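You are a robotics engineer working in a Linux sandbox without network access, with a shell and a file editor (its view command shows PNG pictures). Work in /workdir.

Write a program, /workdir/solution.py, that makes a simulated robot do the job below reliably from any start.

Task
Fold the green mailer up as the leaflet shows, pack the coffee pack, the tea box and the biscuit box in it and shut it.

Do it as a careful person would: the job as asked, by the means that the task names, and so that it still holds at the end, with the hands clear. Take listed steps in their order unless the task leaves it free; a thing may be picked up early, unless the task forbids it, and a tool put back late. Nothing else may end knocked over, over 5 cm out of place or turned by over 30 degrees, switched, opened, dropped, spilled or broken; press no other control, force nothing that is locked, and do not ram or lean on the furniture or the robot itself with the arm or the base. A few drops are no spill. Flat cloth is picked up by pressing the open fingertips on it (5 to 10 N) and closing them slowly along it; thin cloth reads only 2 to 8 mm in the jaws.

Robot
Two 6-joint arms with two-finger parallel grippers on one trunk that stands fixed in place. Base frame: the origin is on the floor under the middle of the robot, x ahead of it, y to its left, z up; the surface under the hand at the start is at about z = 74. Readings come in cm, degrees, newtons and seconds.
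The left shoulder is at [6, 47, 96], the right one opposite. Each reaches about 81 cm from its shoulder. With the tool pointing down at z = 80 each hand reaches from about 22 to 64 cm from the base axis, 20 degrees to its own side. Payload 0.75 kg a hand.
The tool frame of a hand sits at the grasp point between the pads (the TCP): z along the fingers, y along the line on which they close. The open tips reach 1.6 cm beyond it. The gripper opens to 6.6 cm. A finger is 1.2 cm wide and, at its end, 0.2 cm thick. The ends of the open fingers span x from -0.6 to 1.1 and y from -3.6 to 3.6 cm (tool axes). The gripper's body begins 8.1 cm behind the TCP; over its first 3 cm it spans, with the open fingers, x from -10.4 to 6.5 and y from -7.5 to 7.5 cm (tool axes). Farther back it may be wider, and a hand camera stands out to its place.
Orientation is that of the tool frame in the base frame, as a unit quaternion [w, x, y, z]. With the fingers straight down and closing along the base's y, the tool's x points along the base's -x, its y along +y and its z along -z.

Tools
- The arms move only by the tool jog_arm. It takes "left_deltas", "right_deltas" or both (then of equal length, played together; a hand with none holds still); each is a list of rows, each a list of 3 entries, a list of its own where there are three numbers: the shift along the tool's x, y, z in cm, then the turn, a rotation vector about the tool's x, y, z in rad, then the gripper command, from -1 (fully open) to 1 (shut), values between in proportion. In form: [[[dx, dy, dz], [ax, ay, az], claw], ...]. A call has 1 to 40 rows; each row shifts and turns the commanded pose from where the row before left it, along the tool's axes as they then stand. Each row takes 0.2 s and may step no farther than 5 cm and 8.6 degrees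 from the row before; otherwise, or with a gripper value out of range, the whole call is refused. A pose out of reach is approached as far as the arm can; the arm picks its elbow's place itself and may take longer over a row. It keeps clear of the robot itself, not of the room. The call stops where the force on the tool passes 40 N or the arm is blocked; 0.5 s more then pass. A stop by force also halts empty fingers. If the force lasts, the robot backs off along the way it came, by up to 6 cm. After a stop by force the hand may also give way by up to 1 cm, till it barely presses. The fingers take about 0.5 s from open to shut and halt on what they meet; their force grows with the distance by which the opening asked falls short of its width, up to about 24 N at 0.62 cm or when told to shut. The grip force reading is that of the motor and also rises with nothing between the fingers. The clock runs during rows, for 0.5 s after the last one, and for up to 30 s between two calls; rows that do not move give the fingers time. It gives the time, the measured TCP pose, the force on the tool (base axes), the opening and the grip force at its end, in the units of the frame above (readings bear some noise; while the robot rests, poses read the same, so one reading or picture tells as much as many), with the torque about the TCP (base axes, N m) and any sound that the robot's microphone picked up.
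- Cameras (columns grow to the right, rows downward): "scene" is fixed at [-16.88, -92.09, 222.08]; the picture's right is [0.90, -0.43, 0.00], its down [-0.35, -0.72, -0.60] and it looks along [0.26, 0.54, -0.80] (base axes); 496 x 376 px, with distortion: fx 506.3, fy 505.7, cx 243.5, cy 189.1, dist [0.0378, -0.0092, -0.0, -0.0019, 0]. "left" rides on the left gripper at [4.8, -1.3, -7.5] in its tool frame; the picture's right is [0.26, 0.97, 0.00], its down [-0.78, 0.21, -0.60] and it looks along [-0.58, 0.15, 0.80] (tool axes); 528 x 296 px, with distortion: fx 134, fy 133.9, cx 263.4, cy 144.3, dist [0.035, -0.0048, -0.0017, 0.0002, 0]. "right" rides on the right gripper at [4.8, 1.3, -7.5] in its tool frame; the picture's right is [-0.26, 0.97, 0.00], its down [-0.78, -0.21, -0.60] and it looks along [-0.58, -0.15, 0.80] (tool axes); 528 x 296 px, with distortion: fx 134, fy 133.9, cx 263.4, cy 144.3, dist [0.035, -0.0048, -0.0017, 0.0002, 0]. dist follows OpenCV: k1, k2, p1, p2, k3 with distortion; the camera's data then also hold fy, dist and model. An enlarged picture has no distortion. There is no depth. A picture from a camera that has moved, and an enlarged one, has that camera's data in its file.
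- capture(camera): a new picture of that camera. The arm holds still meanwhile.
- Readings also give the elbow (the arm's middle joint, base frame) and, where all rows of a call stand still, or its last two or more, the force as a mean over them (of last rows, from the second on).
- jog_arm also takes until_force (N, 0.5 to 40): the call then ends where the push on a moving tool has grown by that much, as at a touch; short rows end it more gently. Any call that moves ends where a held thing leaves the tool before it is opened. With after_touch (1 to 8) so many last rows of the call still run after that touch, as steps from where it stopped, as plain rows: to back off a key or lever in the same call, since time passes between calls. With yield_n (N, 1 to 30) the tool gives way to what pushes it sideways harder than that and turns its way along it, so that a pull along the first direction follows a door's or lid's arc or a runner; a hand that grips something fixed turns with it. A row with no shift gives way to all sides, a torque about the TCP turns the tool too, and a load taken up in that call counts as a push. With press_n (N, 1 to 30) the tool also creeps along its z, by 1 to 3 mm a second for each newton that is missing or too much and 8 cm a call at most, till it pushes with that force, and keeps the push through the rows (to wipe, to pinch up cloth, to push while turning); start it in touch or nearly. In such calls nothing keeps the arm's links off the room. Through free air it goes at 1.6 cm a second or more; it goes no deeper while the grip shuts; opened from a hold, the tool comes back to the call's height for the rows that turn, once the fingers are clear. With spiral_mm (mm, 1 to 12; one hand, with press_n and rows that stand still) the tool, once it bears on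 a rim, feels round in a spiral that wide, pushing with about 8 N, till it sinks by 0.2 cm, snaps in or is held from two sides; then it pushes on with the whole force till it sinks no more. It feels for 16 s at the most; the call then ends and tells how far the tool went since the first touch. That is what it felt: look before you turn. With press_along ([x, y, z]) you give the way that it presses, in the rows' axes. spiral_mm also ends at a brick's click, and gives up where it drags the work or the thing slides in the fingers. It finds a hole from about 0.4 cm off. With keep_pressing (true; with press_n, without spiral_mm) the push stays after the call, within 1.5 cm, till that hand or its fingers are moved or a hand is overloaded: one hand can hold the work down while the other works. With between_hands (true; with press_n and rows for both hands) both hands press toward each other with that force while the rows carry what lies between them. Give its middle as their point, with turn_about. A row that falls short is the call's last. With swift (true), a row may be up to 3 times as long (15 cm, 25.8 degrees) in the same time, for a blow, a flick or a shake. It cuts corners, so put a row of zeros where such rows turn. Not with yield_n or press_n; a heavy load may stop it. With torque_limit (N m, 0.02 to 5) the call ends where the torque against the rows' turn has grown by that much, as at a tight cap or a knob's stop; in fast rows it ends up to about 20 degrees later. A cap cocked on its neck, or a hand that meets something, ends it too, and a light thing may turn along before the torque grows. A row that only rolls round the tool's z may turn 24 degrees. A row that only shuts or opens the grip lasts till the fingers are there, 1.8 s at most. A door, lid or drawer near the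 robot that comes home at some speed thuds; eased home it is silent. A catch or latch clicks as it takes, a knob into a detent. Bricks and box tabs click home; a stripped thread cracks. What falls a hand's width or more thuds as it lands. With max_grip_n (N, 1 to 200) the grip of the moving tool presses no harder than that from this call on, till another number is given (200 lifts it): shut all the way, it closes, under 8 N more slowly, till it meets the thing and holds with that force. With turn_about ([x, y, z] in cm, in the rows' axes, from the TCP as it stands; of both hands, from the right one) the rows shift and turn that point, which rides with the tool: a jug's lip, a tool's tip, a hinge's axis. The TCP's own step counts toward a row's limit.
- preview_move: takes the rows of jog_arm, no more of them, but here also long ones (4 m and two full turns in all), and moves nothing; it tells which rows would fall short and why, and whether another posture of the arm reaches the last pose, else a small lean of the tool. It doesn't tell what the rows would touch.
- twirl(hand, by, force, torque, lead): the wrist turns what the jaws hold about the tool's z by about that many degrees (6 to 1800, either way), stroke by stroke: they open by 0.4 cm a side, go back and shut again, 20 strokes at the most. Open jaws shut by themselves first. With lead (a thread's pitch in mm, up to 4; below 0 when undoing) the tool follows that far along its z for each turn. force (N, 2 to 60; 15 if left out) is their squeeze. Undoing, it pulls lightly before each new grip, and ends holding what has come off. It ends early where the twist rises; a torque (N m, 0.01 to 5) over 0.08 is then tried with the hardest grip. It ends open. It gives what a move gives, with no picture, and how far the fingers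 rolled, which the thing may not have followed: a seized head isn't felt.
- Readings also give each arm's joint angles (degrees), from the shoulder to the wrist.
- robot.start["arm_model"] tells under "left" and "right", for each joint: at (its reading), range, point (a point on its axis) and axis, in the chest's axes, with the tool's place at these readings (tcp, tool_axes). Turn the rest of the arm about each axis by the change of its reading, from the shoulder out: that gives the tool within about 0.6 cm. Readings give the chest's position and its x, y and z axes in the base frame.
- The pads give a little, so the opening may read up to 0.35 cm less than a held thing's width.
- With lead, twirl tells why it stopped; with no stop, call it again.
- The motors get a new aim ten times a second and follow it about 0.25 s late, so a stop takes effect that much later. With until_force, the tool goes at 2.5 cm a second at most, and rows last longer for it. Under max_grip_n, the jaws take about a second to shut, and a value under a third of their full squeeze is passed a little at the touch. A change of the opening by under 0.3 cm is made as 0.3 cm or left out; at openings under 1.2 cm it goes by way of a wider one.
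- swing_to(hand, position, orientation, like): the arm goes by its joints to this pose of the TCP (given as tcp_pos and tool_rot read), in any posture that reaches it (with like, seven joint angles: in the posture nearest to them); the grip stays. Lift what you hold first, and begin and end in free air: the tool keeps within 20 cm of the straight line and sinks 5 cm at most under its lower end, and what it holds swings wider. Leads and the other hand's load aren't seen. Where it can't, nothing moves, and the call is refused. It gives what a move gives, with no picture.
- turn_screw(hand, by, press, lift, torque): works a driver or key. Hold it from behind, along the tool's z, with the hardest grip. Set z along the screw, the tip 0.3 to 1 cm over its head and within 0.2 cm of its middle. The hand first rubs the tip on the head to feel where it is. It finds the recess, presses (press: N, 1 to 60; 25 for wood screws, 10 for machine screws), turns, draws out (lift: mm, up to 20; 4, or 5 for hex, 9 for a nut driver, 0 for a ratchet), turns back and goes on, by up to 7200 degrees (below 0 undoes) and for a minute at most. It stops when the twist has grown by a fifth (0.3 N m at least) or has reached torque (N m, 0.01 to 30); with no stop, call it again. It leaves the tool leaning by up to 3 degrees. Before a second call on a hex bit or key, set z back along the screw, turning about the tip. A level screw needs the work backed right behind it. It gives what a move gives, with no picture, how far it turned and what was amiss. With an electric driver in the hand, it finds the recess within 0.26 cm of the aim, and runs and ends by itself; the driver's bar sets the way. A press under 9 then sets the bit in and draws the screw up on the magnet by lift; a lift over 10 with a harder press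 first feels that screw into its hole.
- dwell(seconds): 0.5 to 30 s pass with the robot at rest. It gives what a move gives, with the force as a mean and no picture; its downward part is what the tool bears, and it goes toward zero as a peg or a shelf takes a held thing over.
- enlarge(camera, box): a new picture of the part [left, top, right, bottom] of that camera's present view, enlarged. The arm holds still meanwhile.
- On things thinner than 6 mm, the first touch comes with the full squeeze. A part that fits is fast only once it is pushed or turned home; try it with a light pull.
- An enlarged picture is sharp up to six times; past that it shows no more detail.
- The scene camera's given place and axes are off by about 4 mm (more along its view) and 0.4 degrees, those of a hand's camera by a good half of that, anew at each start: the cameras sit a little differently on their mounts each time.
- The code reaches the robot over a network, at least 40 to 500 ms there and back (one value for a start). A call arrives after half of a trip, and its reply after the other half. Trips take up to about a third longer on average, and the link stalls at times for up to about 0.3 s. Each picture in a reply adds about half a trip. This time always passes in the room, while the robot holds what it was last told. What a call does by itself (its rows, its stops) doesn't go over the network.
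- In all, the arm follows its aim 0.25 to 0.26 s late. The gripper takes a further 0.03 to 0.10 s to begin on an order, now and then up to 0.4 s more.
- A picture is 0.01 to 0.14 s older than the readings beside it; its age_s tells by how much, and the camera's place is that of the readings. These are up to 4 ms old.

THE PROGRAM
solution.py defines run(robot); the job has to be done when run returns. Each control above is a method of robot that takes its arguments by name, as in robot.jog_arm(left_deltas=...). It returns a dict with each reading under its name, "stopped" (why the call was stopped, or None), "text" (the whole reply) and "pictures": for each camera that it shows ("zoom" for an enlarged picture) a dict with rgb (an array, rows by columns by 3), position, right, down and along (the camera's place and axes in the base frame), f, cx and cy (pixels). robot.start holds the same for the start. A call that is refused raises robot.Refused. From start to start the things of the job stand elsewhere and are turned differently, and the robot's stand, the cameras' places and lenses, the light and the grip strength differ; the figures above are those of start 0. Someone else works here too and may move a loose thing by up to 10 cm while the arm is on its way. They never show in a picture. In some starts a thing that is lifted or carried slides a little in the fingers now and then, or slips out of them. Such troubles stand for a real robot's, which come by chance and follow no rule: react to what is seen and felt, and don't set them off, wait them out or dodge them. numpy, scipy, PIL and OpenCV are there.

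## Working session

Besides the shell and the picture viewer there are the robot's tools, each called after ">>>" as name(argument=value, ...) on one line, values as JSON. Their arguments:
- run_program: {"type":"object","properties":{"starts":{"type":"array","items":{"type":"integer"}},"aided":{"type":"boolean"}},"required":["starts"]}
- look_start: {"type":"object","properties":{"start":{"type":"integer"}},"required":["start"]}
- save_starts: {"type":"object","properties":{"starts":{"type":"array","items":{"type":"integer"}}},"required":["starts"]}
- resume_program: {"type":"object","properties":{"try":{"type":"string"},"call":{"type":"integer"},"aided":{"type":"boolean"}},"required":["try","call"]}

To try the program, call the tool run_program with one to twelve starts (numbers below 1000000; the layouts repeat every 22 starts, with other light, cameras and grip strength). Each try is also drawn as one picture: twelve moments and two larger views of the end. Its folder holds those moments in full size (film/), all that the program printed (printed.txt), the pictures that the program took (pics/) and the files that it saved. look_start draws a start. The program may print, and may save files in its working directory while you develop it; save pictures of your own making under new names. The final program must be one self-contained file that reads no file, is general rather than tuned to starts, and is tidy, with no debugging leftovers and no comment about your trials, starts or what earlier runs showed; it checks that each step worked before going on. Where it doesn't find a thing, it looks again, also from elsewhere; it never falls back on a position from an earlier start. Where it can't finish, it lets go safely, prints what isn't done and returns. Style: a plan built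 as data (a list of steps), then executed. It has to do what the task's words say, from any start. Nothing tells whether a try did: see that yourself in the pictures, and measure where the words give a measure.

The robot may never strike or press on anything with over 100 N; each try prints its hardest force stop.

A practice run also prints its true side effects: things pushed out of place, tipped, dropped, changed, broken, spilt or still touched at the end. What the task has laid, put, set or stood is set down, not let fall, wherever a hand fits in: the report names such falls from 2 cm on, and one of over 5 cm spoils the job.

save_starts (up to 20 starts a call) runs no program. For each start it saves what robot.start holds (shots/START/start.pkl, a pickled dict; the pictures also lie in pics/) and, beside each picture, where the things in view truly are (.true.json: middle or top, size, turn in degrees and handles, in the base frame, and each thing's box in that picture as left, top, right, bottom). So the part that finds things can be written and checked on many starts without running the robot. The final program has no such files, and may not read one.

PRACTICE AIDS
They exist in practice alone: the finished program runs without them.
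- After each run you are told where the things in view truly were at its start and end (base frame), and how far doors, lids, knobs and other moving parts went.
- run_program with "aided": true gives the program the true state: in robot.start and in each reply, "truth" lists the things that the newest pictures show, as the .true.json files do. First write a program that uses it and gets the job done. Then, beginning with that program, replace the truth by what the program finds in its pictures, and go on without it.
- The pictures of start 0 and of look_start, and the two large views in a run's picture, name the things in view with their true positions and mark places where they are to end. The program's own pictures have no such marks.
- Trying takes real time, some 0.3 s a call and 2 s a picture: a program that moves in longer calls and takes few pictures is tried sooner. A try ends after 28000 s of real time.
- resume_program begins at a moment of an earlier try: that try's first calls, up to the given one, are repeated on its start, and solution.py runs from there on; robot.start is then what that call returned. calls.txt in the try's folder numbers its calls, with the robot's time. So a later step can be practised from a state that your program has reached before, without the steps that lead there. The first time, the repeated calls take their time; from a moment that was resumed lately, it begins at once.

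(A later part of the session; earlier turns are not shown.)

```bash
cd /workdir && sed -n 1,250p lib.py
```

```text
def poke(x,m,h,at,out,r,top=45,N=12):
    """at: point on the crease (u,v); out: azimuth of the free edge"""
    d=vec(cos(out),sin(out),0); R=lean(out,22,-90*SIDE[h]); f=SIDE[h]; c=vec(*at,0)
    E=lambda rad,w,push=(0,0,0):m.pose(c+d*rad+Z*w,R,OPEN,f,push)
    r+=0.1
    x.move({h:E(r+.8,6)},by_joints=True)
    x.move({h:[E(r+.8,1),E(r+.8,0.05),E(r+.8,0.05,-2*Z)]},step=1.5,rest=1); x.st(m,h,f)
    x.move({h:[E(r,0.05,-2*Z),E(r,0.05,-N*d-2*Z)]},step=0.3,rest=1); x.st(m,h,f)
    x.move({h:[E(r*cos(t),0.15+r*sin(t),-N*(d*cos(t)+Z*sin(t))+2*(Z*cos(t)-d*sin(t))*(t>0)) for t in np.linspace(0,top,9)]},step=0.4,rest=1); x.st(m,h,f)
    x.move({h:[E(r*cos(top),0.15+r*sin(top)),E((r+1.5)*cos(top),0.15+(r+1.5)*sin(top)),E(r+2,6)]},step=1.5)
def hold(x,m,h,u,v,R,F=20):
    x.move({h:m.pose((u,v,8),R)},by_joints=True)
    x.move({h:[m.pose((u,v,1.5),R),m.pose((u,v,.35),R),m.pose((u,v,.35),R,push=(0,0,-F))]},step=2,rest=1)
def release(x,h,up=8):
    t=x.target(h); x.move({h:[t,t._replace(p=t.p+Z*up)]})
def drag(x,m,to,v=8,u=-1,F=15,ln=28):
    P=lambda mm,h,w,push=0:mm.pose((u,SIDE[h]*v,w),lean(90*SIDE[h],ln),push=(0,0,-push))
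    x.move({h:P(m,h,8) for h in HANDS},by_joints=True)
    x.move({h:[P(m,h,1.5),P(m,h,.35),P(m,h,.35,F)] for h in HANDS},step=2,rest=1)
    for h in HANDS: x.st(m,h)
    ms=[Mailer(*(m.place+(vec(*to)-m.place)*t),m.folds) for t in np.linspace(0,1,9)[1:]]
    x.move({h:[P(mm,h,.35,F) for mm in ms] for h in HANDS},step=1,turn_step=3,rest=1)
    for h in HANDS: x.st(ms[-1],h)
    x.move({h:[P(ms[-1],h,.35),P(ms[-1],h,10)] for h in HANDS})
    return ms[-1]
def fork(m,th,v=-10,w=0):
    sp=np.interp(th,[15,90],[90,0])
    return m.pose(vec(6.15,0,.15)+turn(-Y,th)@vec(13.2,v,0.1)+Z*w,lean(-90,58,sp),OPEN,-1)
def flatpush(m,th,v=None,w=0):
    v=np.interp(th,[90,130],[-9.3,-7]) if v is None else v
    return m.pose(vec(6.15,0,.15)+turn(-Y,th)@vec(9.5,v,-0.3)+Z*w,lean(-90,np.interp(th,[90,150],[55,25]),0))
def look(x,tag,names,cam='scene'):
    x.cap(cam); t=x.truth; f=x.folds()
    print(tag,f"#{x.n} t={x.now['time']:.0f}",{short(k):(f[k] if any(ABBR.get(n)==k for n in x.seen) else f'({f.get(k)})') for k in names},t['green mailer']['centre'],t['green mailer']['yaw']+90,t['green mailer']['tilt'])
def arc(m,h,at,out,f):
    """E(th,r): lower fingertip behind a panel hinged at `at`, whose free edge points to azimuth out."""
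    d=vec(cos(out),sin(out),0); c=vec(*at,.15); R0=lean(out,22,-90*f)
    def E(th,r,N=0,up=0,dw=0,R=R0,grip=OPEN,back=0.1):
        a,n=d*cos(th)+Z*sin(th),Z*cos(th)-d*sin(th)
        return m.pose(c+a*r-n*back+Z*dw,R,grip,f,-N*a+up*n)
    return E
def bite(x,m,h,E,r,N,f):
    r+=0.1
    x.move({h:E(0,r+.8,dw=6)},by_joints=True)
    x.move({h:[E(0,r+.8,dw=1),E(0,r+.8),E(0,r+.8,0,-2)]},step=1.5,rest=1); x.st(m,h,f)
    x.move({h:[E(0,r,0,-2),E(0,r,N,-2)]},step=0.3,rest=1); x.st(m,h,f)
    x.move({h:[E(t,r,N,2*(t>0),back=0) for t in np.linspace(0,40,8)]},step=0.4,rest=1); x.st(m,h,f)
def resync(x):
    for h in HANDS: x.swing(h,x.target(h))
def earpose(m,h,end,phi,r=4.6,hh=3.2,gap=0.8,dw=0):
    """end: -1 front, 1 back"""
    s=SIDE[h]; a=m.folds['front wall' if end<0 else 'back wall']
    up,inw=vec(end*cos(a),0,sin(a)),vec(-end*sin(a),0,cos(a))
    e,n=s*Y*cos(phi)+inw*sin(phi),inw*cos(phi)-s*Y*sin(phi)
    if end>0: hh=np.interp(phi,[0,50],[2.0,hh]); r=np.interp(phi,[-70,-30,20],[7,5,r]); gap=np.interp(phi,[-70,-30],[0,gap])
    tip=vec(end*6.15,s*10,.15)+up*hh+e*r-n*gap
    K=FRONT_KEYS if end<0 else BACK_KEYS
    R=mirrored(h,tilt(*[np.interp(phi,K[:,0],K[:,i]) for i in (1,2,3)]))
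    return m.pose(tip-R[:,2]*dw,R)
FRONT_KEYS=np.array([(-20,-3,12,105),(60,-5,17,105),(100,-8,16,90),(130,-4,14,90),(160,-2,14,90)])
BACK_KEYS=np.array([(-60,-17,55,-35),(-20,-16,54,-30),(30,-16,53,-18),(100,-15,53,0),(130,-19,51,13),(160,-28,48,25)])
def tilt(tu,tv,roll):
    """wrist displaced toward (tu,tv) degrees; roll = azimuth to which the block points when upright"""
    return turn_by([-tv,tu,0])@turn(Z,roll)@DOWN
def e2(s,t): return vec(0,s*cos(t),sin(t))
def chain(h): return [h+' outer wall',h+' wall top',h+' inner wall',h+' front ear',h+' back ear','front wall','back wall','lid']
def rollpose(m,h,lo,up,u=-1.5,tu=0):
    """lo, up: (v,w) of the outer and of the inner fingertip, v given for the left side"""
    s=SIDE[h]; d=vec(*up)-vec(*lo); gap=min(np.linalg.norm(d)-0.2,6.6); ln=np.degrees(np.arctan2(d[1],-d[0]))
    R=mirrored(h,turn(Y,tu)@lean(90,ln,-90))
    return m.pose((u,s*lo[0],lo[1]),R,grip_for(gap),s)

EARS=['left back ear','right back ear','left front ear','right front ear','front wall','back wall','lid']
def ear(x,m,h,end,top=152,wait=10,**k):
    o=OTHER[h]; name=h+(' front ear' if end<0 else ' back ear')
    a=m.folds[name]; P=lambda p,**kk: earpose(m,h,end,p,**{**k,**kk})
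    s=P(a-25,dw=4); x.move({h:s._replace(p=s.p+Z*4)},by_joints=True)
    x.move({h:[s,P(a-25)]+[P(p) for p in np.arange(a-8,90,10)]},step=1.5,rest=1)
    look(x,name+' 90',EARS,h)
    x.move({h:[P(p) for p in np.linspace(95,top,7)]},step=1.5,rest=1)
    x.call('dwell',seconds=wait)
    look(x,name+' top',EARS,h)
    s=P(80); x.move({h:[P(p) for p in np.linspace(top-10,80,7)]+[s._replace(p=s.p+Z*7)]},step=1.5,rest=1)
    look(x,name+' rest',EARS,h)
def clamp_pose(m,h,grip=SHUT,vh=4,w=3.6,ln=30,fw=90,dw=0,F=0):
    R=turn(Y,fw-90)@mirrored(h,lean(90,ln,180)); up=vec(-cos(fw),0,sin(fw))
    return m.pose(vec(-6.15,SIDE[h]*vh,.15)+up*w-R[:,2]*dw,R,grip,0,(0,0,-F))
def clamp(x,m,h):
    a=m.folds['front wall']; g=grip_for(3.5)
    x.move({h:clamp_pose(m,h,g,fw=(a+90)/2,dw=9)},by_joints=True)
    x.move({h:[clamp_pose(m,h,g,fw=(a+90)/2)]},step=1.5,rest=1)
    x.move({h:[clamp_pose(m,h,grip_for(2),fw=85),clamp_pose(m,h,grip_for(1),fw=88),clamp_pose(m,h,SHUT)]},step=.5,rest=3)
    x.st(m,h); return m.but({'front wall':90})
def unclamp(x,m,h):
    g=grip_for(3.5)
    x.move({h:[clamp_pose(m,h,g)]},rest=3)
    x.move({h:[clamp_pose(m,h,g,fw=84),clamp_pose(m,h,g,fw=84,dw=9)]},step=2)
def carry(x,m,h,to):
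    m1=Mailer(*to,m.folds); x.move({h:[clamp_pose(Mailer(*(m.place+(m1.place-m.place)*t)),h) for t in (.25,.5,.75,1)]},step=1.5,turn_step=3,rest=1); x.move({h:clamp_pose(m1,h,F=6)}); return m1
def bwtip(th,r,v,back=0.2): return vec(6.15,0,.15)+turn(-Y,th)@vec(r,v,-back)
def bwpress(m,th,F=0,dw=0,v=3,r=5.2): return m.pose(bwtip(th,r,v,np.interp(th,[92,120],[1,.2]))+Z*dw,tilt(30,30,20),push=(0,0,-F))
def ups(x,m,F=30):
    hold(x,m,'left',19.8,5,lean(90,20))
    poke(x,m,'right',(19.8,-9.18),-90,5.37)
    release(x,'left'); m=x.see(m)
    hold(x,m,'left',-2.5,6,lean(90,30))
    K=lambda *a:fork(m,*a)
    x.move({'right':[K(0,-16,5),K(0,-16,1),K(0,-16)]},rest=1)
    x.move({'right':K(0)},step=1,rest=1)
    N=['back wall','lid','right wing','left back ear','right back ear']
    def go(a,b): x.move({'right':[K(t) for t in np.linspace(a,b,int(abs(a-b)/8)+2)[1:]]},rest=1)
    go(0,92); x.call('dwell',seconds=6); go(92,45)
    release(x,'left',10); hold(x,m,'left',3,19.5,lean(90,40))
    go(45,134); look(x,'134',N)
    release(x,'left',12)
    x.mark('fork134',m=m.place)
    return ups2(x,m,F)
def ups2(x,m,F=30):
    K=lambda *a:fork(m,*a); N=['back wall','lid','right wing','left back ear','right back ear']
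    x.move({'left':bwpress(m,134,dw=8)},by_joints=True)
    x.move({'left':[bwpress(m,134,dw=1),bwpress(m,134),bwpress(m,138,8)]},step=1.5,rest=1)
    x.move({'right':[K(134,-19),K(134,-22,4)]})
    hold(x,m,'right',3,-19.5,lean(-90,40))
    x.move({'left':[bwpress(m,145,20),bwpress(m,150,F)]},step=.5,rest=1); x.st(m,'left'); look(x,150,N)
    x.call('dwell',seconds=6); look(x,'held',N); x.st(m,'left')
    x.call('dwell',seconds=12); look(x,'held',N); x.st(m,'left')
    x.move({'left':[bwpress(m,t) for t in (150,135,120,105,92,85)]+[bwpress(m,85,v=14,dw=6)]},step=1); look(x,'back',N,'left')
    release(x,'right',10); return x.see(m)
def front(x,m,F=30):
    N=['front wall','left front ear','right front ear','back wall']
    hold(x,m,'left',1.5,13,lean(90,45),F=26)
    def E(th,r,*a,v=None,F=0,**k):
        P=arc(m,'right',(-6.15,np.interp(th,[50,110],[6,2.8])),180,1)(th,r,*a,grip=0,**k)
        return P._replace(push=P.push-F*Z)
    bite(x,m,'right',E,6.3,10,1); look(x,'bite',N,'right')
    x.move({'right':[E(45,5.6,3,1),E(55,5.2),E(70,5),E(80,5),E(90,5)]},step=0.6,rest=1); look(x,'90',N,'right')
    x.move({'right':[E(t,5,back=.2) for t in (100,110,120,134)]},step=0.6,rest=1); look(x,'134',N,'right'); x.st(m,'right',1)
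    x.call('dwell',seconds=10); look(x,'held',N)
    x.move({'right':[E(t,5) for t in (120,100,72)]+[E(72,5,dw=8)]}); look(x,'back',N,'right')
    release(x,'left',10); return x.see(m)

def sweep(x,m,h,wait=6):
    s=SIDE[h]; C=chain(h); R=mirrored(h,lean(90,22,-90))
    P=lambda v,w,u=0:m.pose((u,s*v,w),R,0,s)
    E0=arc(m,h,(0,s*16.95),90*s,s); E=lambda *a,**k:E0(*a,grip=0,**k)
    bite(x,m,h,E,6.47,7,s); look(x,'bite',C,h)
    x.move({h:[P(*p) for p in [(19.5,4.4,0),(16,7,-1),(12,9.3,-1.5),(8.5,10,-2)]]},step=1.2,rest=1); look(x,'up',C,h)
    x.move({h:[P(*p) for p in [(6.2,8.8,-2.5),(5.2,6.4,-2.5),(5.5,5.0,-2.5)]]},step=1.2,rest=1); look(x,'over',C,h)
    x.call('dwell',seconds=wait)
    x.move({h:[P(5.2,6.4,-2.5),P(6.2,8.8,-2.5),P(8.5,10.2,-2.5),P(12,11,-2.5),P(15,14,-2.5)]},step=1.5,rest=1); look(x,'rest',C,h)
def roll(x,m,h,u=-3.4):
    C=chain(h); Q=lambda lo,up:rollpose(m,h,lo,up,u=u)
    x.move({h:[Q((18,12),(14,17.5)),Q((18,5),(14,10.5)),Q((16,3.5),(12,9)),Q((10.7,3.5),(6.7,9))]},step=2)
    for lo,up in [((10.7,3.5),(5.8,6.6)),((10.7,3.5),(6.3,4.5)),((10.7,3.3),(7.6,3.3)),((10.7,3.0),(8.5,3.0)),((10.7,3.0),(9.1,3.0)),((10.2,3.0),(9.8,3.0))]:
        x.move({h:Q(lo,up)},step=0.7,turn_step=4,rest=3); look(x,f"{up} gap {x.gap(h)} {x.now[h+'_gripper_force']}",C,h)
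    x.move({h:Q((11.5,3.0),(7.5,3.0))},rest=4); look(x,'open',C,h)
    x.move({h:[Q((12,3.0),(8,3.0)),Q((12,13),(8,13))]}); look(x,'up',C,h)


def hold2(x,m,h,u,v,R,F=28,g=OPEN):
    P=lambda w,push=(0,0,0): m.pose((u,v,w),R,g,0,push)
    x.move({h:P(8)},by_joints=True)
    x.move({h:[P(1.5),P(.35),P(.35,(0,0,-F))]},step=2,rest=1)
    return lambda fu,fv=0: P(.35,(fu,fv,-F))
def prise(x,m,h,E,r,f,N=10,top=32,brace=None):
    r+=0.1; o=OTHER[h]
    x.move({h:[E(0,r+.9,dw=1),E(0,r+.9),E(0,r+.9,0,-2)]},step=1.5,rest=1)
    x.move({h:[E(0,r,0,-2)]},step=0.3)
    x.move({h:E(0,r,N,-2),**({o:brace(N*.7)} if brace else {})},step=0.3,rest=2); x.st(m,h,f)
    for a,b in ((0,7),(7,15),(15,top)):
        x.move({h:([E(0,r,N,up) for up in (-1.5,-1,-.5,0,.5)] if a==0 else [])+[E(t,r,N,min(1+t/4,4),back=.1) for t in np.linspace(a,b,8)[1:]]},rest=2); x.st(m,h,f); look(x,b,['front wall'],h)
    x.move({h:[E(top,r),E(top,r+1.5),E(0,r+1.5,dw=2)],**({o:brace(0)} if brace else {})},step=1)
def front(x,m,F=30):
    N=['front wall','left front ear','right front ear','back wall']; h='right'
    def E(th,r,*a,v=None,F=0,**k):
        P=arc(m,'right',(-6.15,np.interp(th,[50,110],[7.5,2.8])),180,1)(th,r,*a,**k)
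        return P._replace(push=P.push-F*Z)
    t=x.target(h); x.move({h:t._replace(p=t.p+vec(-10,-4,4))})
    H=hold2(x,m,'left',-.5,10,lean(90,45))
    x.move({h:E(0,7.3,dw=6)},by_joints=True)
    for i in range(3):
        prise(x,m,h,E,6.3,1,N=17,brace=lambda n:H(-n)); m=x.see(m,[h]); a=m.folds['front wall']
        if a>7: break
    assert a>7
    release(x,'left',5); H=hold2(x,m,'left',2.4,13.5,lean(90,45),g=-.3)
    G=lambda *a,**k:E(*a,grip=0,**k)
    x.move({h:[G(0,7.5,dw=.2),G(0,6.0,dw=.2),G(10,5.8),G(25,5.5),G(40,5.2),G(55,5.1),G(70,5),G(80,5),G(90,5)]},step=0.8,rest=1); look(x,'90',N,h)
    x.move({h:[G(t,5,back=.2) for t in (100,110,120,134,140)]},step=0.6,rest=1); look(x,'134',N,h); x.st(m,h,1)
    x.call('dwell',seconds=10); look(x,'held',N)
    x.move({h:[G(t,5) for t in (120,100,72)]+[G(72,5,dw=8)]}); look(x,'back',N,h)
    release(x,'left',10); return x.see(m)


def roll(x,m,h,u=-2.6,tu=-12):
    C=chain(h); Q=lambda lo,up:rollpose(m,h,lo,up,u=u,tu=tu)
    def L(tag): x.st(m,h); look(x,f"{tag} gap {x.gap(h)} {x.now[h+'_gripper_force']}",C,h)
    x.move({h:[Q((18,12),(14,17.5)),Q((18,5),(14,10.5)),Q((16,3.5),(12,9)),Q((10.7,3.5),(6.7,9))]},step=2)
    x.move({h:[Q(*k) for k in [((10.7,3.5),(5.8,6.6)),((10.7,3.3),(5.6,4.6)),((10.7,2.6),(5.9,2.9)),((10.7,1.9),(6.8,1.9)),((10.7,1.6),(7.7,1.6)),((10.7,1.6),(8.6,1.6))]]},step=0.5,turn_step=3,rest=1); L('8.6')
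    P=Q((10.1,1.6),(9.9,1.6))
    x.move({h:P},rest=4); L('shut')
    x.call('jog_arm',**{h+'_deltas':[[[0,0,0],[0,0,0],1]]*3},max_grip_n=10)
    x.move({h:P._replace(push=-26*Z)},rest=4); L('down')
    x.call('jog_arm',**{h+'_deltas':[[[0,0,0],[0,0,0],grip_for(3)]]*3},max_grip_n=200); x.grip[h]=grip_for(3)
    x.move({h:[Q((11.6,1.6),(8.4,1.6)),Q((11.6,10),(8.4,10))]},rest=1); L('up')
def seat(x,m,h):
    C=chain(h); s=SIDE[h]; R=mirrored(h,turn(Y,-15)@lean(90,0,180))
    P=lambda w,F=0:m.pose((-2,9.7*s,w),R,SHUT,0,(0,0,-F))
    x.move({h:P(11)},by_joints=True); x.move({h:P(8)},rest=1); x.st(m,h)
    for F in (10,25):
        x.move({h:P(6.7,F)},step=.5,rest=3); x.st(m,h); look(x,f'seat {F}',C,h)
    x.move({h:[P(6.7),P(12)]},rest=2); look(x,'seated',C,h)


def lidpt(phi,d,v,off=0,bw=90):
    """point d along the lid, off in front of its middle plane"""
    H=vec(6.15+6.3*cos(bw),v,.15+6.3*sin(bw)); a=bw-90+phi
    return H+d*vec(-sin(a),0,cos(a))+off*vec(-cos(a),0,-sin(a))
def sweep(x,m,h,wait=6,tu=-10):
    s=SIDE[h]; C=chain(h); R=mirrored(h,turn(Y,tu)@lean(90,22,-90))
    P=lambda v,w,u=0:m.pose((u,s*v,w),R,0,s)
    E0=arc(m,h,(0,s*16.95),90*s,s); E=lambda *a,**k:E0(*a,grip=0,**k)
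    bite(x,m,h,E,6.47,7,s); look(x,'bite',C,h)
    x.move({h:[P(*p) for p in [(19.5,4.4,0),(16,7,-1),(12,9.3,-1.5),(8.5,10,-2)]]},step=1.2,rest=1); look(x,'up',C,h)
    x.move({h:[P(*p) for p in [(6.2,8.8,-2),(5.2,6.4,-2),(5.5,5.0,-2)]]},step=1.2,rest=1); look(x,'over',C,h)
    x.call('dwell',seconds=wait)
    x.move({h:[P(5.2,6.4,-2),P(6.2,8.8,-2),P(8.5,10.2,-2),P(12,11,-2),P(15,14,-2)]},step=1.5,rest=1); look(x,'rest',C,h)
TRAY={**{s+' '+n:90 for s in HANDS for n in('front ear','back ear','outer wall','wall top','inner wall')},'front wall':90,'back wall':90}
def flappt(phi,th,r,v,off=0):
    a=phi+th
    return lidpt(phi,11.97,v)+r*vec(-sin(a),0,cos(a))+off*vec(-cos(a),0,-sin(a))
def flapfork(m,h,phi,th,g=0.75,v=7,r=3.0,flip=0):
    s=SIDE[h]; a=phi+th; z=-s*Y; xx=vec(-sin(a),0,cos(a))*(-1 if flip else 1)
    return m.pose(flappt(phi,th,r,s*v),np.column_stack([xx,np.cross(z,xx),z]),g)
def wingpt(h,phi,psi,d=7.5,r=3.5,gap=.25):
    s=SIDE[h]
    return lidpt(phi,d,s*(9.18+r*cos(psi)+gap*sin(psi)),r*sin(psi)-gap*cos(psi))
GOODS={'coffee pack':(5.2,8.8,3.2),'tea box':(5.0,8.5,3.0),'biscuit box':(4.8,9.0,2.6)}
def pack(x,m,h,name,v,depth):
    t=x.truth[name]; W,L,H=GOODS[name]; it=Mailer(*t['centre'][:2],t['yaw']-90); arm=x.arms[h]; w=H-depth
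    c=[(abs(q[5]+40),r) for r in (0,180) for P in [it.pose((0,0,w),tilt(0,0,r))] for q in [arm.joints_for(P.p,P.R)] if q is not None]
    R=tilt(0,0,min(c)[1]); G=lambda dw,g:it.pose((0,0,w+dw),R,g)
    x.move({h:G(12,OPEN)},by_joints=True); x.move({h:[G(depth+1,OPEN)]},rest=1); x.st(it,h); x.move({h:[G(0,OPEN)]},step=1,rest=1); x.st(it,h)
    x.move({h:G(0,SHUT)},rest=6,max_grip_n=15); x.st(it,h)
    B=lambda dw,g=SHUT:m.pose((-.3,v,.3+w+dw),tilt(0,0,180),g)
    x.move({h:G(9,SHUT)}); x.move({h:B(8.5)},by_joints=True,rest=1); x.st(m,h)
    x.move({h:[B(2),B(0),B(-.1)]},step=1.5,rest=1); x.st(m,h)
    g=grip_for(W+.35); x.move({h:B(-.1,g)},rest=3,max_grip_n=200); x.st(m,h); x.move({h:[B(3,g),B(12,g)]},step=1.5,rest=1); item(x,m,h,name)
def item(x,m,h,name):
    x.cap(h); t=x.truth[name]; print(name,name in x.seen,m.local(vec(*t['centre'])),t['yaw']-m.place[2],t['tilt'],x.truth['green mailer']['centre'],x.truth['green mailer']['yaw']+90)
def shove(x,m,h,name,v0,v1):
```

```bash
cd /workdir && sed -n 251,476p lib.py
```

```text
    s=SIDE[h]; W=GOODS[name][0]; R=mirrored(h,tilt(-6,-7,-90)); g=grip_for(3.5)
    P=lambda v,w:m.pose((-.3,s*(v-W/2-.65),w),R,g)
    x.move({h:P(v0-1,13)},by_joints=True); x.move({h:[P(v0-1,1.4),P(v0,1.4)]},step=2); x.move({h:P(v1,1.4)},step=.5,rest=1); x.st(m,h)
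    x.move({h:[P(v1-1,1.4),P(v1-1,13)]},rest=1); item(x,m,h,name)
CL=['lid','flap','left wing','right wing']
def flapfold(x,m,h='left',top=105):
    p=m.folds['lid']; F=lambda *a,**k:flapfork(m,h,*a,flip=1,**k)
    x.move({h:F(p,0,OPEN,v=19)},by_joints=True); x.move({h:[F(p,0,OPEN,v=10),F(p,0,OPEN)]},step=2,rest=1); x.st(m,h)
    x.move({h:F(p,0,grip_for(1.3))},rest=3); g=grip_for(.7)
    x.move({h:F(p,0,g)},rest=3); look(x,'fork',CL,h)
    x.move({h:[F(p+8*t/top,t,g) for t in np.linspace(0,top,8)]},rest=1); look(x,'top',CL,h)
    x.move({h:[F(p+8,t,g) for t in (85,70,55)]}); x.move({h:F(p+8,55,0)},rest=2)
    x.move({h:F(p+8,55,0,v=20)},rest=1); look(x,'rest',CL,h)
def wings(x,m,end=45):
    p=m.folds['lid']; P=lambda h,*a,**k:m.pose(wingpt(h,*a,**k),mirrored(h,tilt(0,54,150)))
    x.move({h:P(h,p,-25,r=9) for h in HANDS},by_joints=True)
    x.move({h:[P(h,p,-25),P(h,p,0),P(h,p+3,30),P(h,p+10,60),P(h,0,98)] for h in HANDS},step=1,rest=1); look(x,'in',CL)
    x.move({h:[P(h,f,98) for f in np.linspace(0,end,6)] for h in HANDS},step=1,rest=1); look(x,'down',CL)
    x.move({h:[P(h,end,98,gap=3),P(h,end,98,gap=8)] for h in HANDS},step=2,rest=1); look(x,'free',CL)
def tuck(x,m):
    p,t=m.folds['lid'],m.folds['flap']; h,o='left','right'
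    P=lambda p,t,gap=.25:m.pose(flappt(p,t,2.3,2.5,-gap),tilt(-36,20,-90))
    Q=lambda p,gap=.25,F=0:m.pose(lidpt(p,9.5,-1.5,-gap),tilt(30,-26,30),push=(0,0,-F))
    x.move({h:P(p,t,7),o:Q(p,7)},by_joints=True)
    x.move({h:[P(p,t),P(p+3,80),P(p+8,105),P(max(p+9,55),112)]},step=1,rest=1); look(x,'flap',CL,h)
    x.move({o:Q(55)},step=1)
    x.move({h:[P(62,112),P(68,111),P(74,108)],o:[Q(62),Q(68),Q(74)]},step=.7,rest=1); look(x,'tucked',CL,h)
    x.move({h:[P(74,108,3),P(60,90,8)]})
    x.move({o:[Q(80),Q(85),Q(90),Q(90,F=5)]},step=.7,rest=2); look(x,'shut',CL,h); x.st(m,o)
    x.call('dwell',seconds=15); look(x,'held',CL,h)
    x.move({o:[Q(90),Q(90,8)]},step=1,rest=1); look(x,'let go',CL,h)
    x.call('dwell',seconds=15); look(x,'later',CL,h)
def shove(x,m,h,name,v0,v1):
    s=-SIDE[h]; W=GOODS[name][0]; R=mirrored(h,tilt(-6,10,90)); g=grip_for(3.5)
    P=lambda v,w:m.pose((-.3,s*(v-W/2-.6),w),R,g)
    x.move({h:P(v0-1,13)},by_joints=True); x.move({h:[P(v0-1,1.4),P(v0,1.4)]},step=2); x.move({h:P(v1,1.4)},step=.5,rest=1); x.st(m,h)
    x.move({h:[P(v1-1,1.4),P(v1-1,13)]},rest=1); item(x,m,h,name)
def clamp(x,m,h,w=3.6):
    a=m.folds['front wall']; g=grip_for(3.5); C=lambda *a,**k:clamp_pose(m,h,*a,w=w,**k)
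    x.move({h:C(g,fw=(a+90)/2,dw=9)},by_joints=True)
    x.move({h:[C(g,fw=(a+90)/2)]},step=1.5,rest=1)
    x.move({h:[C(grip_for(2),fw=(a+270)/4),C(grip_for(1)),C(SHUT)]},step=.5,rest=3); x.move({h:C(SHUT,F=6)})
    x.st(m,h); return m.but({'front wall':90})
def unclamp(x,m,h,w=3.6,fw=84):
    g=grip_for(3.5); C=lambda *a,**k:clamp_pose(m,h,*a,w=w,**k)
    x.move({h:C(SHUT)}); x.move({h:[C(g)]},rest=3)
    x.move({h:[C(g,fw=fw),C(g,fw=fw,dw=9)]},step=2)
def wing(x,m,h,top=122):
    p=m.folds['lid']; P=lambda *a,**k:m.pose(wingpt(h,*a,**k),mirrored(h,tilt(-8,54,130)))
    x.move({h:P(p,-25,r=9)},by_joints=True)
    x.move({h:[P(p,-25),P(p,0),P(p+7,20),P(p+14,50)]},step=1,rest=1); look(x,'50',CL,h)
    x.move({h:[P(p+14,80),P(p+12,100),P(p+8,top)]},step=1,rest=1); look(x,'top',CL,h)
    x.move({h:[P(p+8,90),P(p+8,55),P(p+8,50,gap=6)]},step=2,rest=1); look(x,'rest',CL,h)
def wings(x,m,end=50):
    p=m.folds['lid']; P=lambda h,*a,**k:m.pose(wingpt(h,*a,**k),mirrored(h,tilt(0,54,150)))
    x.move({h:P(h,p,55,gap=7) for h in HANDS},by_joints=True)
    x.move({h:[P(h,p,55,gap=2,r=4),P(h,p,60,r=4),P(h,p,80,r=4),P(h,p,100,r=4)] for h in HANDS},step=1,rest=1); look(x,'in',CL)
    D=lambda h,f,**k:P(h,f,100,r=np.interp(f,[20,50],[4,3.2]),d=np.interp(f,[p,end],[7.5,7]),**k)
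    x.move({h:[D(h,f) for f in np.linspace(p,15,4)] for h in HANDS},step=1,rest=1); look(x,'15',CL)
    x.move({h:[D(h,f) for f in np.linspace(15,end,4)] for h in HANDS},step=1,rest=1); look(x,'down',CL)
    x.move({h:[D(h,end,gap=3),D(h,end-20,gap=8)] for h in HANDS},step=2,rest=1); look(x,'free',CL)
def tuck(x,m):
    p,t=m.folds['lid'],m.folds['flap']; h,o='left','right'
    P=lambda p,t,gap=.25:m.pose(flappt(p,t,3.3,-3,-gap),tilt(-38,18,-90))
    B=lambda u,w=4.5:m.pose((u,-3,w),tilt(26,-45,30))
    Q=lambda p,gap=.25,F=0:m.pose(lidpt(p,9.5,-1.5,-gap),tilt(10,-35,30),push=(0,0,-F))
    x.move({h:P(p,t,7),o:B(8,14)},by_joints=True); x.move({o:[B(8),B(6.7)]},step=1.5)
    x.move({h:[P(p,t),P(p+4,75),P(max(p+8,50),100),P(max(p+9,56),110)]},step=1,rest=1); look(x,'flap',CL,h)
    x.move({h:[P(61,110),P(66,110),P(71,108)]},step=.7,rest=1); look(x,'tucked',CL,h)
    x.move({h:[P(71,108,3),P(60,90,8)]}); look(x,'off',CL,h)
    x.move({o:[B(8),B(8,14)]}); x.move({o:Q(65,3)},by_joints=True)
    x.move({o:[Q(70),Q(80),Q(85),Q(90),Q(90,F=5)]},step=.7,rest=2); look(x,'shut',CL,h); x.st(m,o)
    x.call('dwell',seconds=15); look(x,'held',CL,h)
    x.move({o:[Q(90),Q(90,8)]},step=1,rest=1); look(x,'let go',CL,h)
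    x.call('dwell',seconds=15); look(x,'later',CL,h)
def wingfork(m,h,phi,psi,g=SHUT,diag=38,d=7.5,r=2.8,back=0,flip=0):
    s=SIDE[h]; L=vec(-sin(phi),0,cos(phi)); f=vec(-cos(phi),0,-sin(phi)); E=s*Y*cos(psi)+f*sin(psi)
    b=cos(diag)*L+sin(diag)*E; xx=(cos(diag)*E-sin(diag)*L)*(-1 if flip else 1)
    return m.pose(lidpt(phi,d,s*9.18)+r*E+b*back,np.column_stack([xx,np.cross(-b,xx),-b]),g)
def crease(x,m,top=112):
    p=m.folds['lid']; g=grip_for(.7)
    W=lambda a,b,g,back=0:{h:[wingfork(m,h,p,w,g,90,d=7.3,r=2.3,back=back) for w in ws] for h,ws in zip(HANDS,(a,b))}
    x.move(W([0],[8],OPEN,7),by_joints=True); x.move(W([0],[8],OPEN),step=2,rest=1)
    x.move(W([0],[8],grip_for(1.3)),rest=3); x.move(W([0],[8],g),rest=3); look(x,'fork',CL)
    A=[15,30,45,60]; x.move(W(A,A,g),rest=1); look(x,'60',CL)
    x.move(W([75,90,100,top],[55],g),rest=1); look(x,'left',CL)
    x.move(W([90,75,60,55,55,55,55],[55,55,60,75,90,100,top],g),rest=1); look(x,'right',CL)
    x.move(W([55],[90,75,60,55],g)); x.move(W([55],[55],0),rest=2); x.move(W([55],[55],0,7),rest=1); look(x,'rest',CL)
def crease(x,m,top=105):
    p=m.folds['lid']
    def W(ps,a,b,g=SHUT,back=0,F=0): 
        return {h:[wingfork(m,h,f,w,g,90,d=7.3,r=2.3,back=back)._replace(push=-F*Z) for f,w in np.broadcast(ps,ws)] for h,ws in zip(HANDS,(a,b))}
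    x.move(W(p,[0],[8],OPEN,7),by_joints=True); x.move(W(p,[0],[8],OPEN),step=2,rest=1)
    x.move(W(p,[0],[8],grip_for(1.3)),rest=3); x.move(W(p,[0],[8]),rest=4,max_grip_n=12); look(x,'grip',CL)
    x.move(W([p,0,20,40,55],-5,-5,F=4),rest=1); look(x,'fwd',CL); x.call('dwell',seconds=4)
    x.move(W([40,20,0],0,0,F=2))
    A=[15,30,45,60]; x.move(W(-3,A,A,F=2),rest=1); look(x,'60',CL)
    x.move(W(-3,[75,90,top],[55],F=2),rest=1); look(x,'left',CL)
    x.move(W(-3,[90,75,60,55,55,55],[55,55,60,75,90,top],F=2),rest=1); look(x,'right',CL)
    x.move(W([-3,0,4,8],55,[90,75,60,55])); x.move(W(8,[55],[55],0),rest=2,max_grip_n=200); x.move(W(8,[55],[55],0,7),rest=1); look(x,'rest',CL)
def wings(x,m,end=52):
    p=m.folds['lid']; P=lambda h,*a,**k:m.pose(wingpt(h,*a,**k),mirrored(h,tilt(0,54,150)))
    x.move({h:P(h,p,55,gap=7) for h in HANDS},by_joints=True)
    D=lambda h,f,w,**k:P(h,f,w,r=2.8,d=7.3,**k)
    x.move({h:[D(h,p,50,gap=2),D(h,p,55),D(h,p,75),D(h,p,96)] for h in HANDS},step=1,rest=1); look(x,'in',CL)
    x.move({h:[D(h,f,96) for f in np.linspace(p,end,5)] for h in HANDS},step=1,rest=1); look(x,'down',CL)
    x.move({h:[D(h,end,96,gap=3),D(h,end-20,96,gap=8)] for h in HANDS},step=2,rest=1); look(x,'free',CL)
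def tuckpose(m,p,t,gap=.25,pitch=None):
    pitch=np.interp(p,[55,62,71],[16,22,28]) if pitch is None else pitch
    return m.pose(flappt(p,t,3.3,-2,-gap),turn(Y,-pitch)@lean(90,14,0),grip_for(4.5),-1)
def tuck(x,m):
    p,t=m.folds['lid'],m.folds['flap']; h,o='left','right'
    P=lambda *a:tuckpose(m,*a)
    B=lambda u,w=4.5:m.pose((u,-2,w),tilt(26,-45,30))
    Q=lambda p,gap=.25,F=0:m.pose(lidpt(p,9.5,-1.5,-gap),tilt(10,-35,30),push=(0,0,-F))
    x.move({h:P(p,t,7),o:B(8,14)},by_joints=True); x.move({o:[B(8),B(6.7)]},step=1.5)
    x.move({h:[P(p,t),P(p+4,75),P(max(p+8,50),100),P(max(p+9,56),110)]},step=1,rest=1); look(x,'flap',CL,h)
    x.move({h:[P(61,111),P(66,111),P(71,108)]},step=.7,rest=1); look(x,'tucked',CL,h)
    t=P(71,108,1); x.move({h:[t,t._replace(p=t.p+t.R[:,2]*-8)]}); look(x,'off',CL,h); x.move({h:parked(h)},by_joints=True)
    x.move({o:[B(8),B(8,14)]}); x.move({o:Q(65,3)},by_joints=True)
    x.move({o:[Q(70),Q(80),Q(85),Q(90),Q(90,F=5)]},step=.7,rest=2); look(x,'shut',CL); x.st(m,o)
    x.call('dwell',seconds=15); look(x,'held',CL)
    x.move({o:[Q(90),Q(90,8)]},step=1,rest=1); look(x,'let go',CL)
    x.call('dwell',seconds=15); look(x,'later',CL)
def closepath(m,diag=50,end=28,to=(43.5,0,0)):
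    p=m.folds['lid']; K=[]
    mm=lambda t:Mailer(*(m.place+(vec(*to)-m.place)*t),m.folds)
    K+=[('fwd',mm(0),f,-5) for f in (p,0,20,40,55)]
    K+=[('back',mm(0),f,0) for f in (40,20,8)]
    K+=[('fold',mm(t),8,w) for t,w in ((.2,15),(.4,30),(.6,45),(.8,60),(1,75),(1,91))]
    K+=[('down',mm(1),f,91) for f in (15,22,end)]
    return K
def close(x,m,diag=50,end=28):
    p=m.folds['lid']; w0={h:m.folds[h+' wing']*.5 for h in HANDS}
    G=lambda mm,h,f,w,g=SHUT,back=0,F=0:wingfork(mm,h,f,w,g,diag,d=6.8,r=3,back=back)._replace(push=-F*Z)
    x.move({h:G(m,h,p,w0[h],OPEN,7) for h in HANDS},by_joints=True,bend=-1)
    x.move({h:G(m,h,p,w0[h],OPEN) for h in HANDS},step=2,rest=1)
    x.move({h:G(m,h,p,w0[h],grip_for(1.3)) for h in HANDS},rest=3)
    x.move({h:G(m,h,p,w0[h]) for h in HANDS},rest=4,max_grip_n=12); look(x,'grip',CL)
    K=closepath(m,diag,end)
    for name,F in (('fwd',4),('back',2),('fold',1),('down',2)):
        x.move({h:[G(mm,h,f,w,F=F) for n,mm,f,w in K if n==name] for h in HANDS},rest=1,turn_step=2.5 if name=='fold' else 6); look(x,name,CL)
        if name=='fwd': x.call('dwell',seconds=6)
        if name=='fold': x.mark('folded',m=K[-1][1].place)
    m=K[-1][1]; x.zoom(m.point(0,0,8),16); x.call('dwell',seconds=6)
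    x.move({h:G(m,h,end,91) for h in HANDS})
    x.move({h:G(m,h,end,91,grip_for(1.2)) for h in HANDS},rest=3,max_grip_n=200); look(x,'open',CL)
    x.move({h:G(m,h,end,91,grip_for(1.2),4.5) for h in HANDS},step=1,rest=1); look(x,'out',CL)
    x.move({h:(lambda P:P._replace(p=P.p+vec(2,6*SIDE[h],4)))(x.target(h)) for h in HANDS},step=2,rest=1); look(x,'free',CL)
    return m
def closepath(m,end=38,to=(51.5,0,0)):
    p=m.folds['lid']; K=[]
    mm=lambda t:Mailer(*(m.place+(vec(*to)-m.place)*t),m.folds)
    K+=[('fwd',mm(0),f,-5) for f in (p,0,20,40,55,70)]
    K+=[('back',mm(t),f,0) for t,f in ((.1,50),(.2,30),(.3,8))]
    K+=[('fold',mm(t),8,w) for t,w in ((.4,15),(.5,30),(.6,45),(.7,60),(.8,75),(.9,92))]
    K+=[('down',mm(1),f,92) for f in (15,22,30,end)]
    return K
def close(x,m,diag=49,end=39):
    p=m.folds['lid']; w0={h:m.folds[h+' wing']*.5 for h in HANDS}
    G=lambda mm,h,f,w,g=SHUT,back=0,F=0:wingfork(mm,h,f,w,g,diag,d=7.5,r=3.2,back=back)._replace(push=-F*Z)
    x.move({h:G(m,h,p,w0[h],OPEN,7) for h in HANDS},by_joints=True,bend=-1)
    x.move({h:G(m,h,p,w0[h],OPEN) for h in HANDS},step=2,rest=1)
    x.move({h:G(m,h,p,w0[h],grip_for(1.3)) for h in HANDS},rest=3)
    x.move({h:G(m,h,p,w0[h]) for h in HANDS},rest=4,max_grip_n=12); look(x,'grip',CL)
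    K=closepath(m,end)
    for name,F in (('fwd',4),('back',2),('fold',1),('down',2)):
        x.move({h:[G(mm,h,f,w,F=F) for n,mm,f,w in K if n==name] for h in HANDS},rest=1,turn_step=2.5 if name=='fold' else 6); look(x,name,CL)
        if name=='fwd': x.call('dwell',seconds=10)
    m=K[-1][1]; x.zoom(m.point(0,0,8),16); x.call('dwell',seconds=4)
    x.move({h:G(m,h,end,90) for h in HANDS})
    x.mark('down',m=m.place); g=grip_for(2.2)
    x.move({h:G(m,h,end,90,g) for h in HANDS},rest=6,max_grip_n=200); look(x,'open',CL)
    x.move({h:G(m,h,end,90,g,5.3) for h in HANDS},step=1,rest=1); look(x,'out',CL)
    x.move({h:[(lambda P:P._replace(p=P.p+vec(*d)))(x.target(h)) for d in ((0,6*SIDE[h],0),(2,12*SIDE[h],8))] for h in HANDS},step=2,rest=1); look(x,'free',CL)
    return m
def squeeze(x,m,to,F=8):
    P=lambda mm,h,v,w=2.5,F=0:mm.pose((0,SIDE[h]*v,w),lean(90*SIDE[h],48,0),OPEN,0,(0,-SIDE[h]*F,0))
    x.move({h:P(m,h,16,8) for h in HANDS},by_joints=True)
    x.move({h:[P(m,h,13),P(m,h,10.7),P(m,h,10.7,F=F)] for h in HANDS},step=1.5,rest=1)
    for h in HANDS: x.st(m,h)
    ms=[Mailer(*(m.place+(vec(*to)-m.place)*t),m.folds) for t in np.linspace(0,1,5)[1:]]; m=ms[-1]
    x.move({h:[P(mm,h,10.7,F=F) for mm in ms] for h in HANDS},step=1.2,turn_step=3,rest=1)
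    for h in HANDS: x.st(m,h)
    x.move({h:[P(m,h,10.7),P(m,h,14),P(m,h,17,12)] for h in HANDS},step=2); look(x,'moved',CL)
    return m
def tuck(x,m):
    p,t=m.folds['lid'],m.folds['flap']; h,o='left','right'
    P=lambda *a:tuckpose(m,*a)
    B=lambda u,w=4.2:m.pose((u,-1.5,w),turn(Y,20)@lean(-90,20,90),grip_for(5))
    Q=lambda p,gap=.25,F=0:m.pose(lidpt(p,10,0,-gap),tilt(-10,12,180),push=(0,0,-F))
    x.move({h:P(p,t,7),o:B(10,16)},by_joints=True); x.move({o:[B(8.5),B(7.0)]},step=1.5); look(x,'stop',CL,o)
    x.move({h:[P(p,t),P(p+2,75),P(max(p+5,52),100),P(max(p+7,56),114)]},step=1,rest=1); look(x,'flap',CL,h); x.zoom(m.point(0,0,8),16)
    x.move({h:[P(61,117),P(66,116),P(71,112)]},step=.7,rest=1); look(x,'tucked',CL,h); x.zoom(m.point(0,0,8),16)
    t=P(71,108,1); x.move({h:[t,t._replace(p=t.p+t.R[:,2]*-8)]}); look(x,'off',CL,h)
    x.move({o:[B(8.5),B(10,16)]}); x.move({o:parked(o),h:Q(65,4)},by_joints=True)
    x.move({h:[Q(70),Q(80),Q(85),Q(90),Q(90,F=5)]},step=.7,rest=2); look(x,'shut',CL); x.st(m,h)
    x.call('dwell',seconds=15); look(x,'held',CL)
    x.move({h:[Q(90),Q(90,8)]},step=1,rest=1); look(x,'let go',CL)
    x.call('dwell',seconds=15); look(x,'later',CL)
def flappath(m,to=(40,-6,-3),top=90,low=46):
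    p=m.folds['lid']; mm=lambda t:Mailer(*(m.place+(vec(*to)-m.place)*t),m.folds)
    return [(mm(t),p+(low-p)*t,m.folds['flap']+(top-m.folds['flap'])*t) for t in np.linspace(0,1,7)]
def flapgrip(x,m,top=90,low=46):
    K=flappath(m,top=top,low=low); G=lambda k,h,g=SHUT,v=7.6,F=0:flapfork(k[0],h,k[1],k[2],g,v=v,r=2.6,flip=1)._replace(push=-F*Z)
    x.move({h:G(K[0],h,grip_for(4),18) for h in HANDS},by_joints=True)
    x.move({h:[G(K[0],h,grip_for(4),11),G(K[0],h,grip_for(4))] for h in HANDS},step=2,rest=1)
    x.move({h:G(K[0],h,grip_for(1.3)) for h in HANDS},rest=3)
    x.move({h:G(K[0],h) for h in HANDS},rest=4,max_grip_n=12); look(x,'grip',CL)
    x.move({h:[G(k,h,F=2) for k in K[1:]] for h in HANDS},step=1.5,turn_step=4,rest=1); look(x,'top',CL)
    m=K[-1][0]; x.zoom(m.point(0,0,8),16); x.call('dwell',seconds=10); k=(m,low,52)
    x.move({h:[G((m,low,70),h),G(k,h)] for h in HANDS})
    x.move({h:G(k,h,grip_for(2.5)) for h in HANDS},rest=5,max_grip_n=200)
    x.move({h:[G(k,h,grip_for(2.5),18)] for h in HANDS},step=2,rest=1); look(x,'free',CL)
    return m
def hookpose(m,h,u=9.1,v=8.5,w=2.8): return m.pose((u,SIDE[h]*v,w),mirrored(h,lean(97,50,HOOKSPIN)))
HOOKSPIN=15
def hook(x,m,to):
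    P=hookpose
    x.move({h:P(m,h,9.3,17,10) for h in HANDS},by_joints=True)
    x.move({h:[P(m,h,9.5,13),P(m,h,9.5),P(m,h)] for h in HANDS},step=1.5,rest=1)
    ms=[Mailer(*(m.place+(vec(*to)-m.place)*t),m.folds) for t in (0,.33,.66,1)]; ms[0]=Mailer(*m.point(-1.5,0,0)[:2],m.place[2]); m=ms[-1]
    x.move({h:[P(mm,h) for mm in ms] for h in HANDS},step=1.0,turn_step=3,rest=1)
    for h in HANDS: x.st(m,h)
    x.move({h:[P(m,h,10),P(m,h,10,14),P(m,h,10,17,12)] for h in HANDS},step=2); look(x,'moved',CL)
    return m
```

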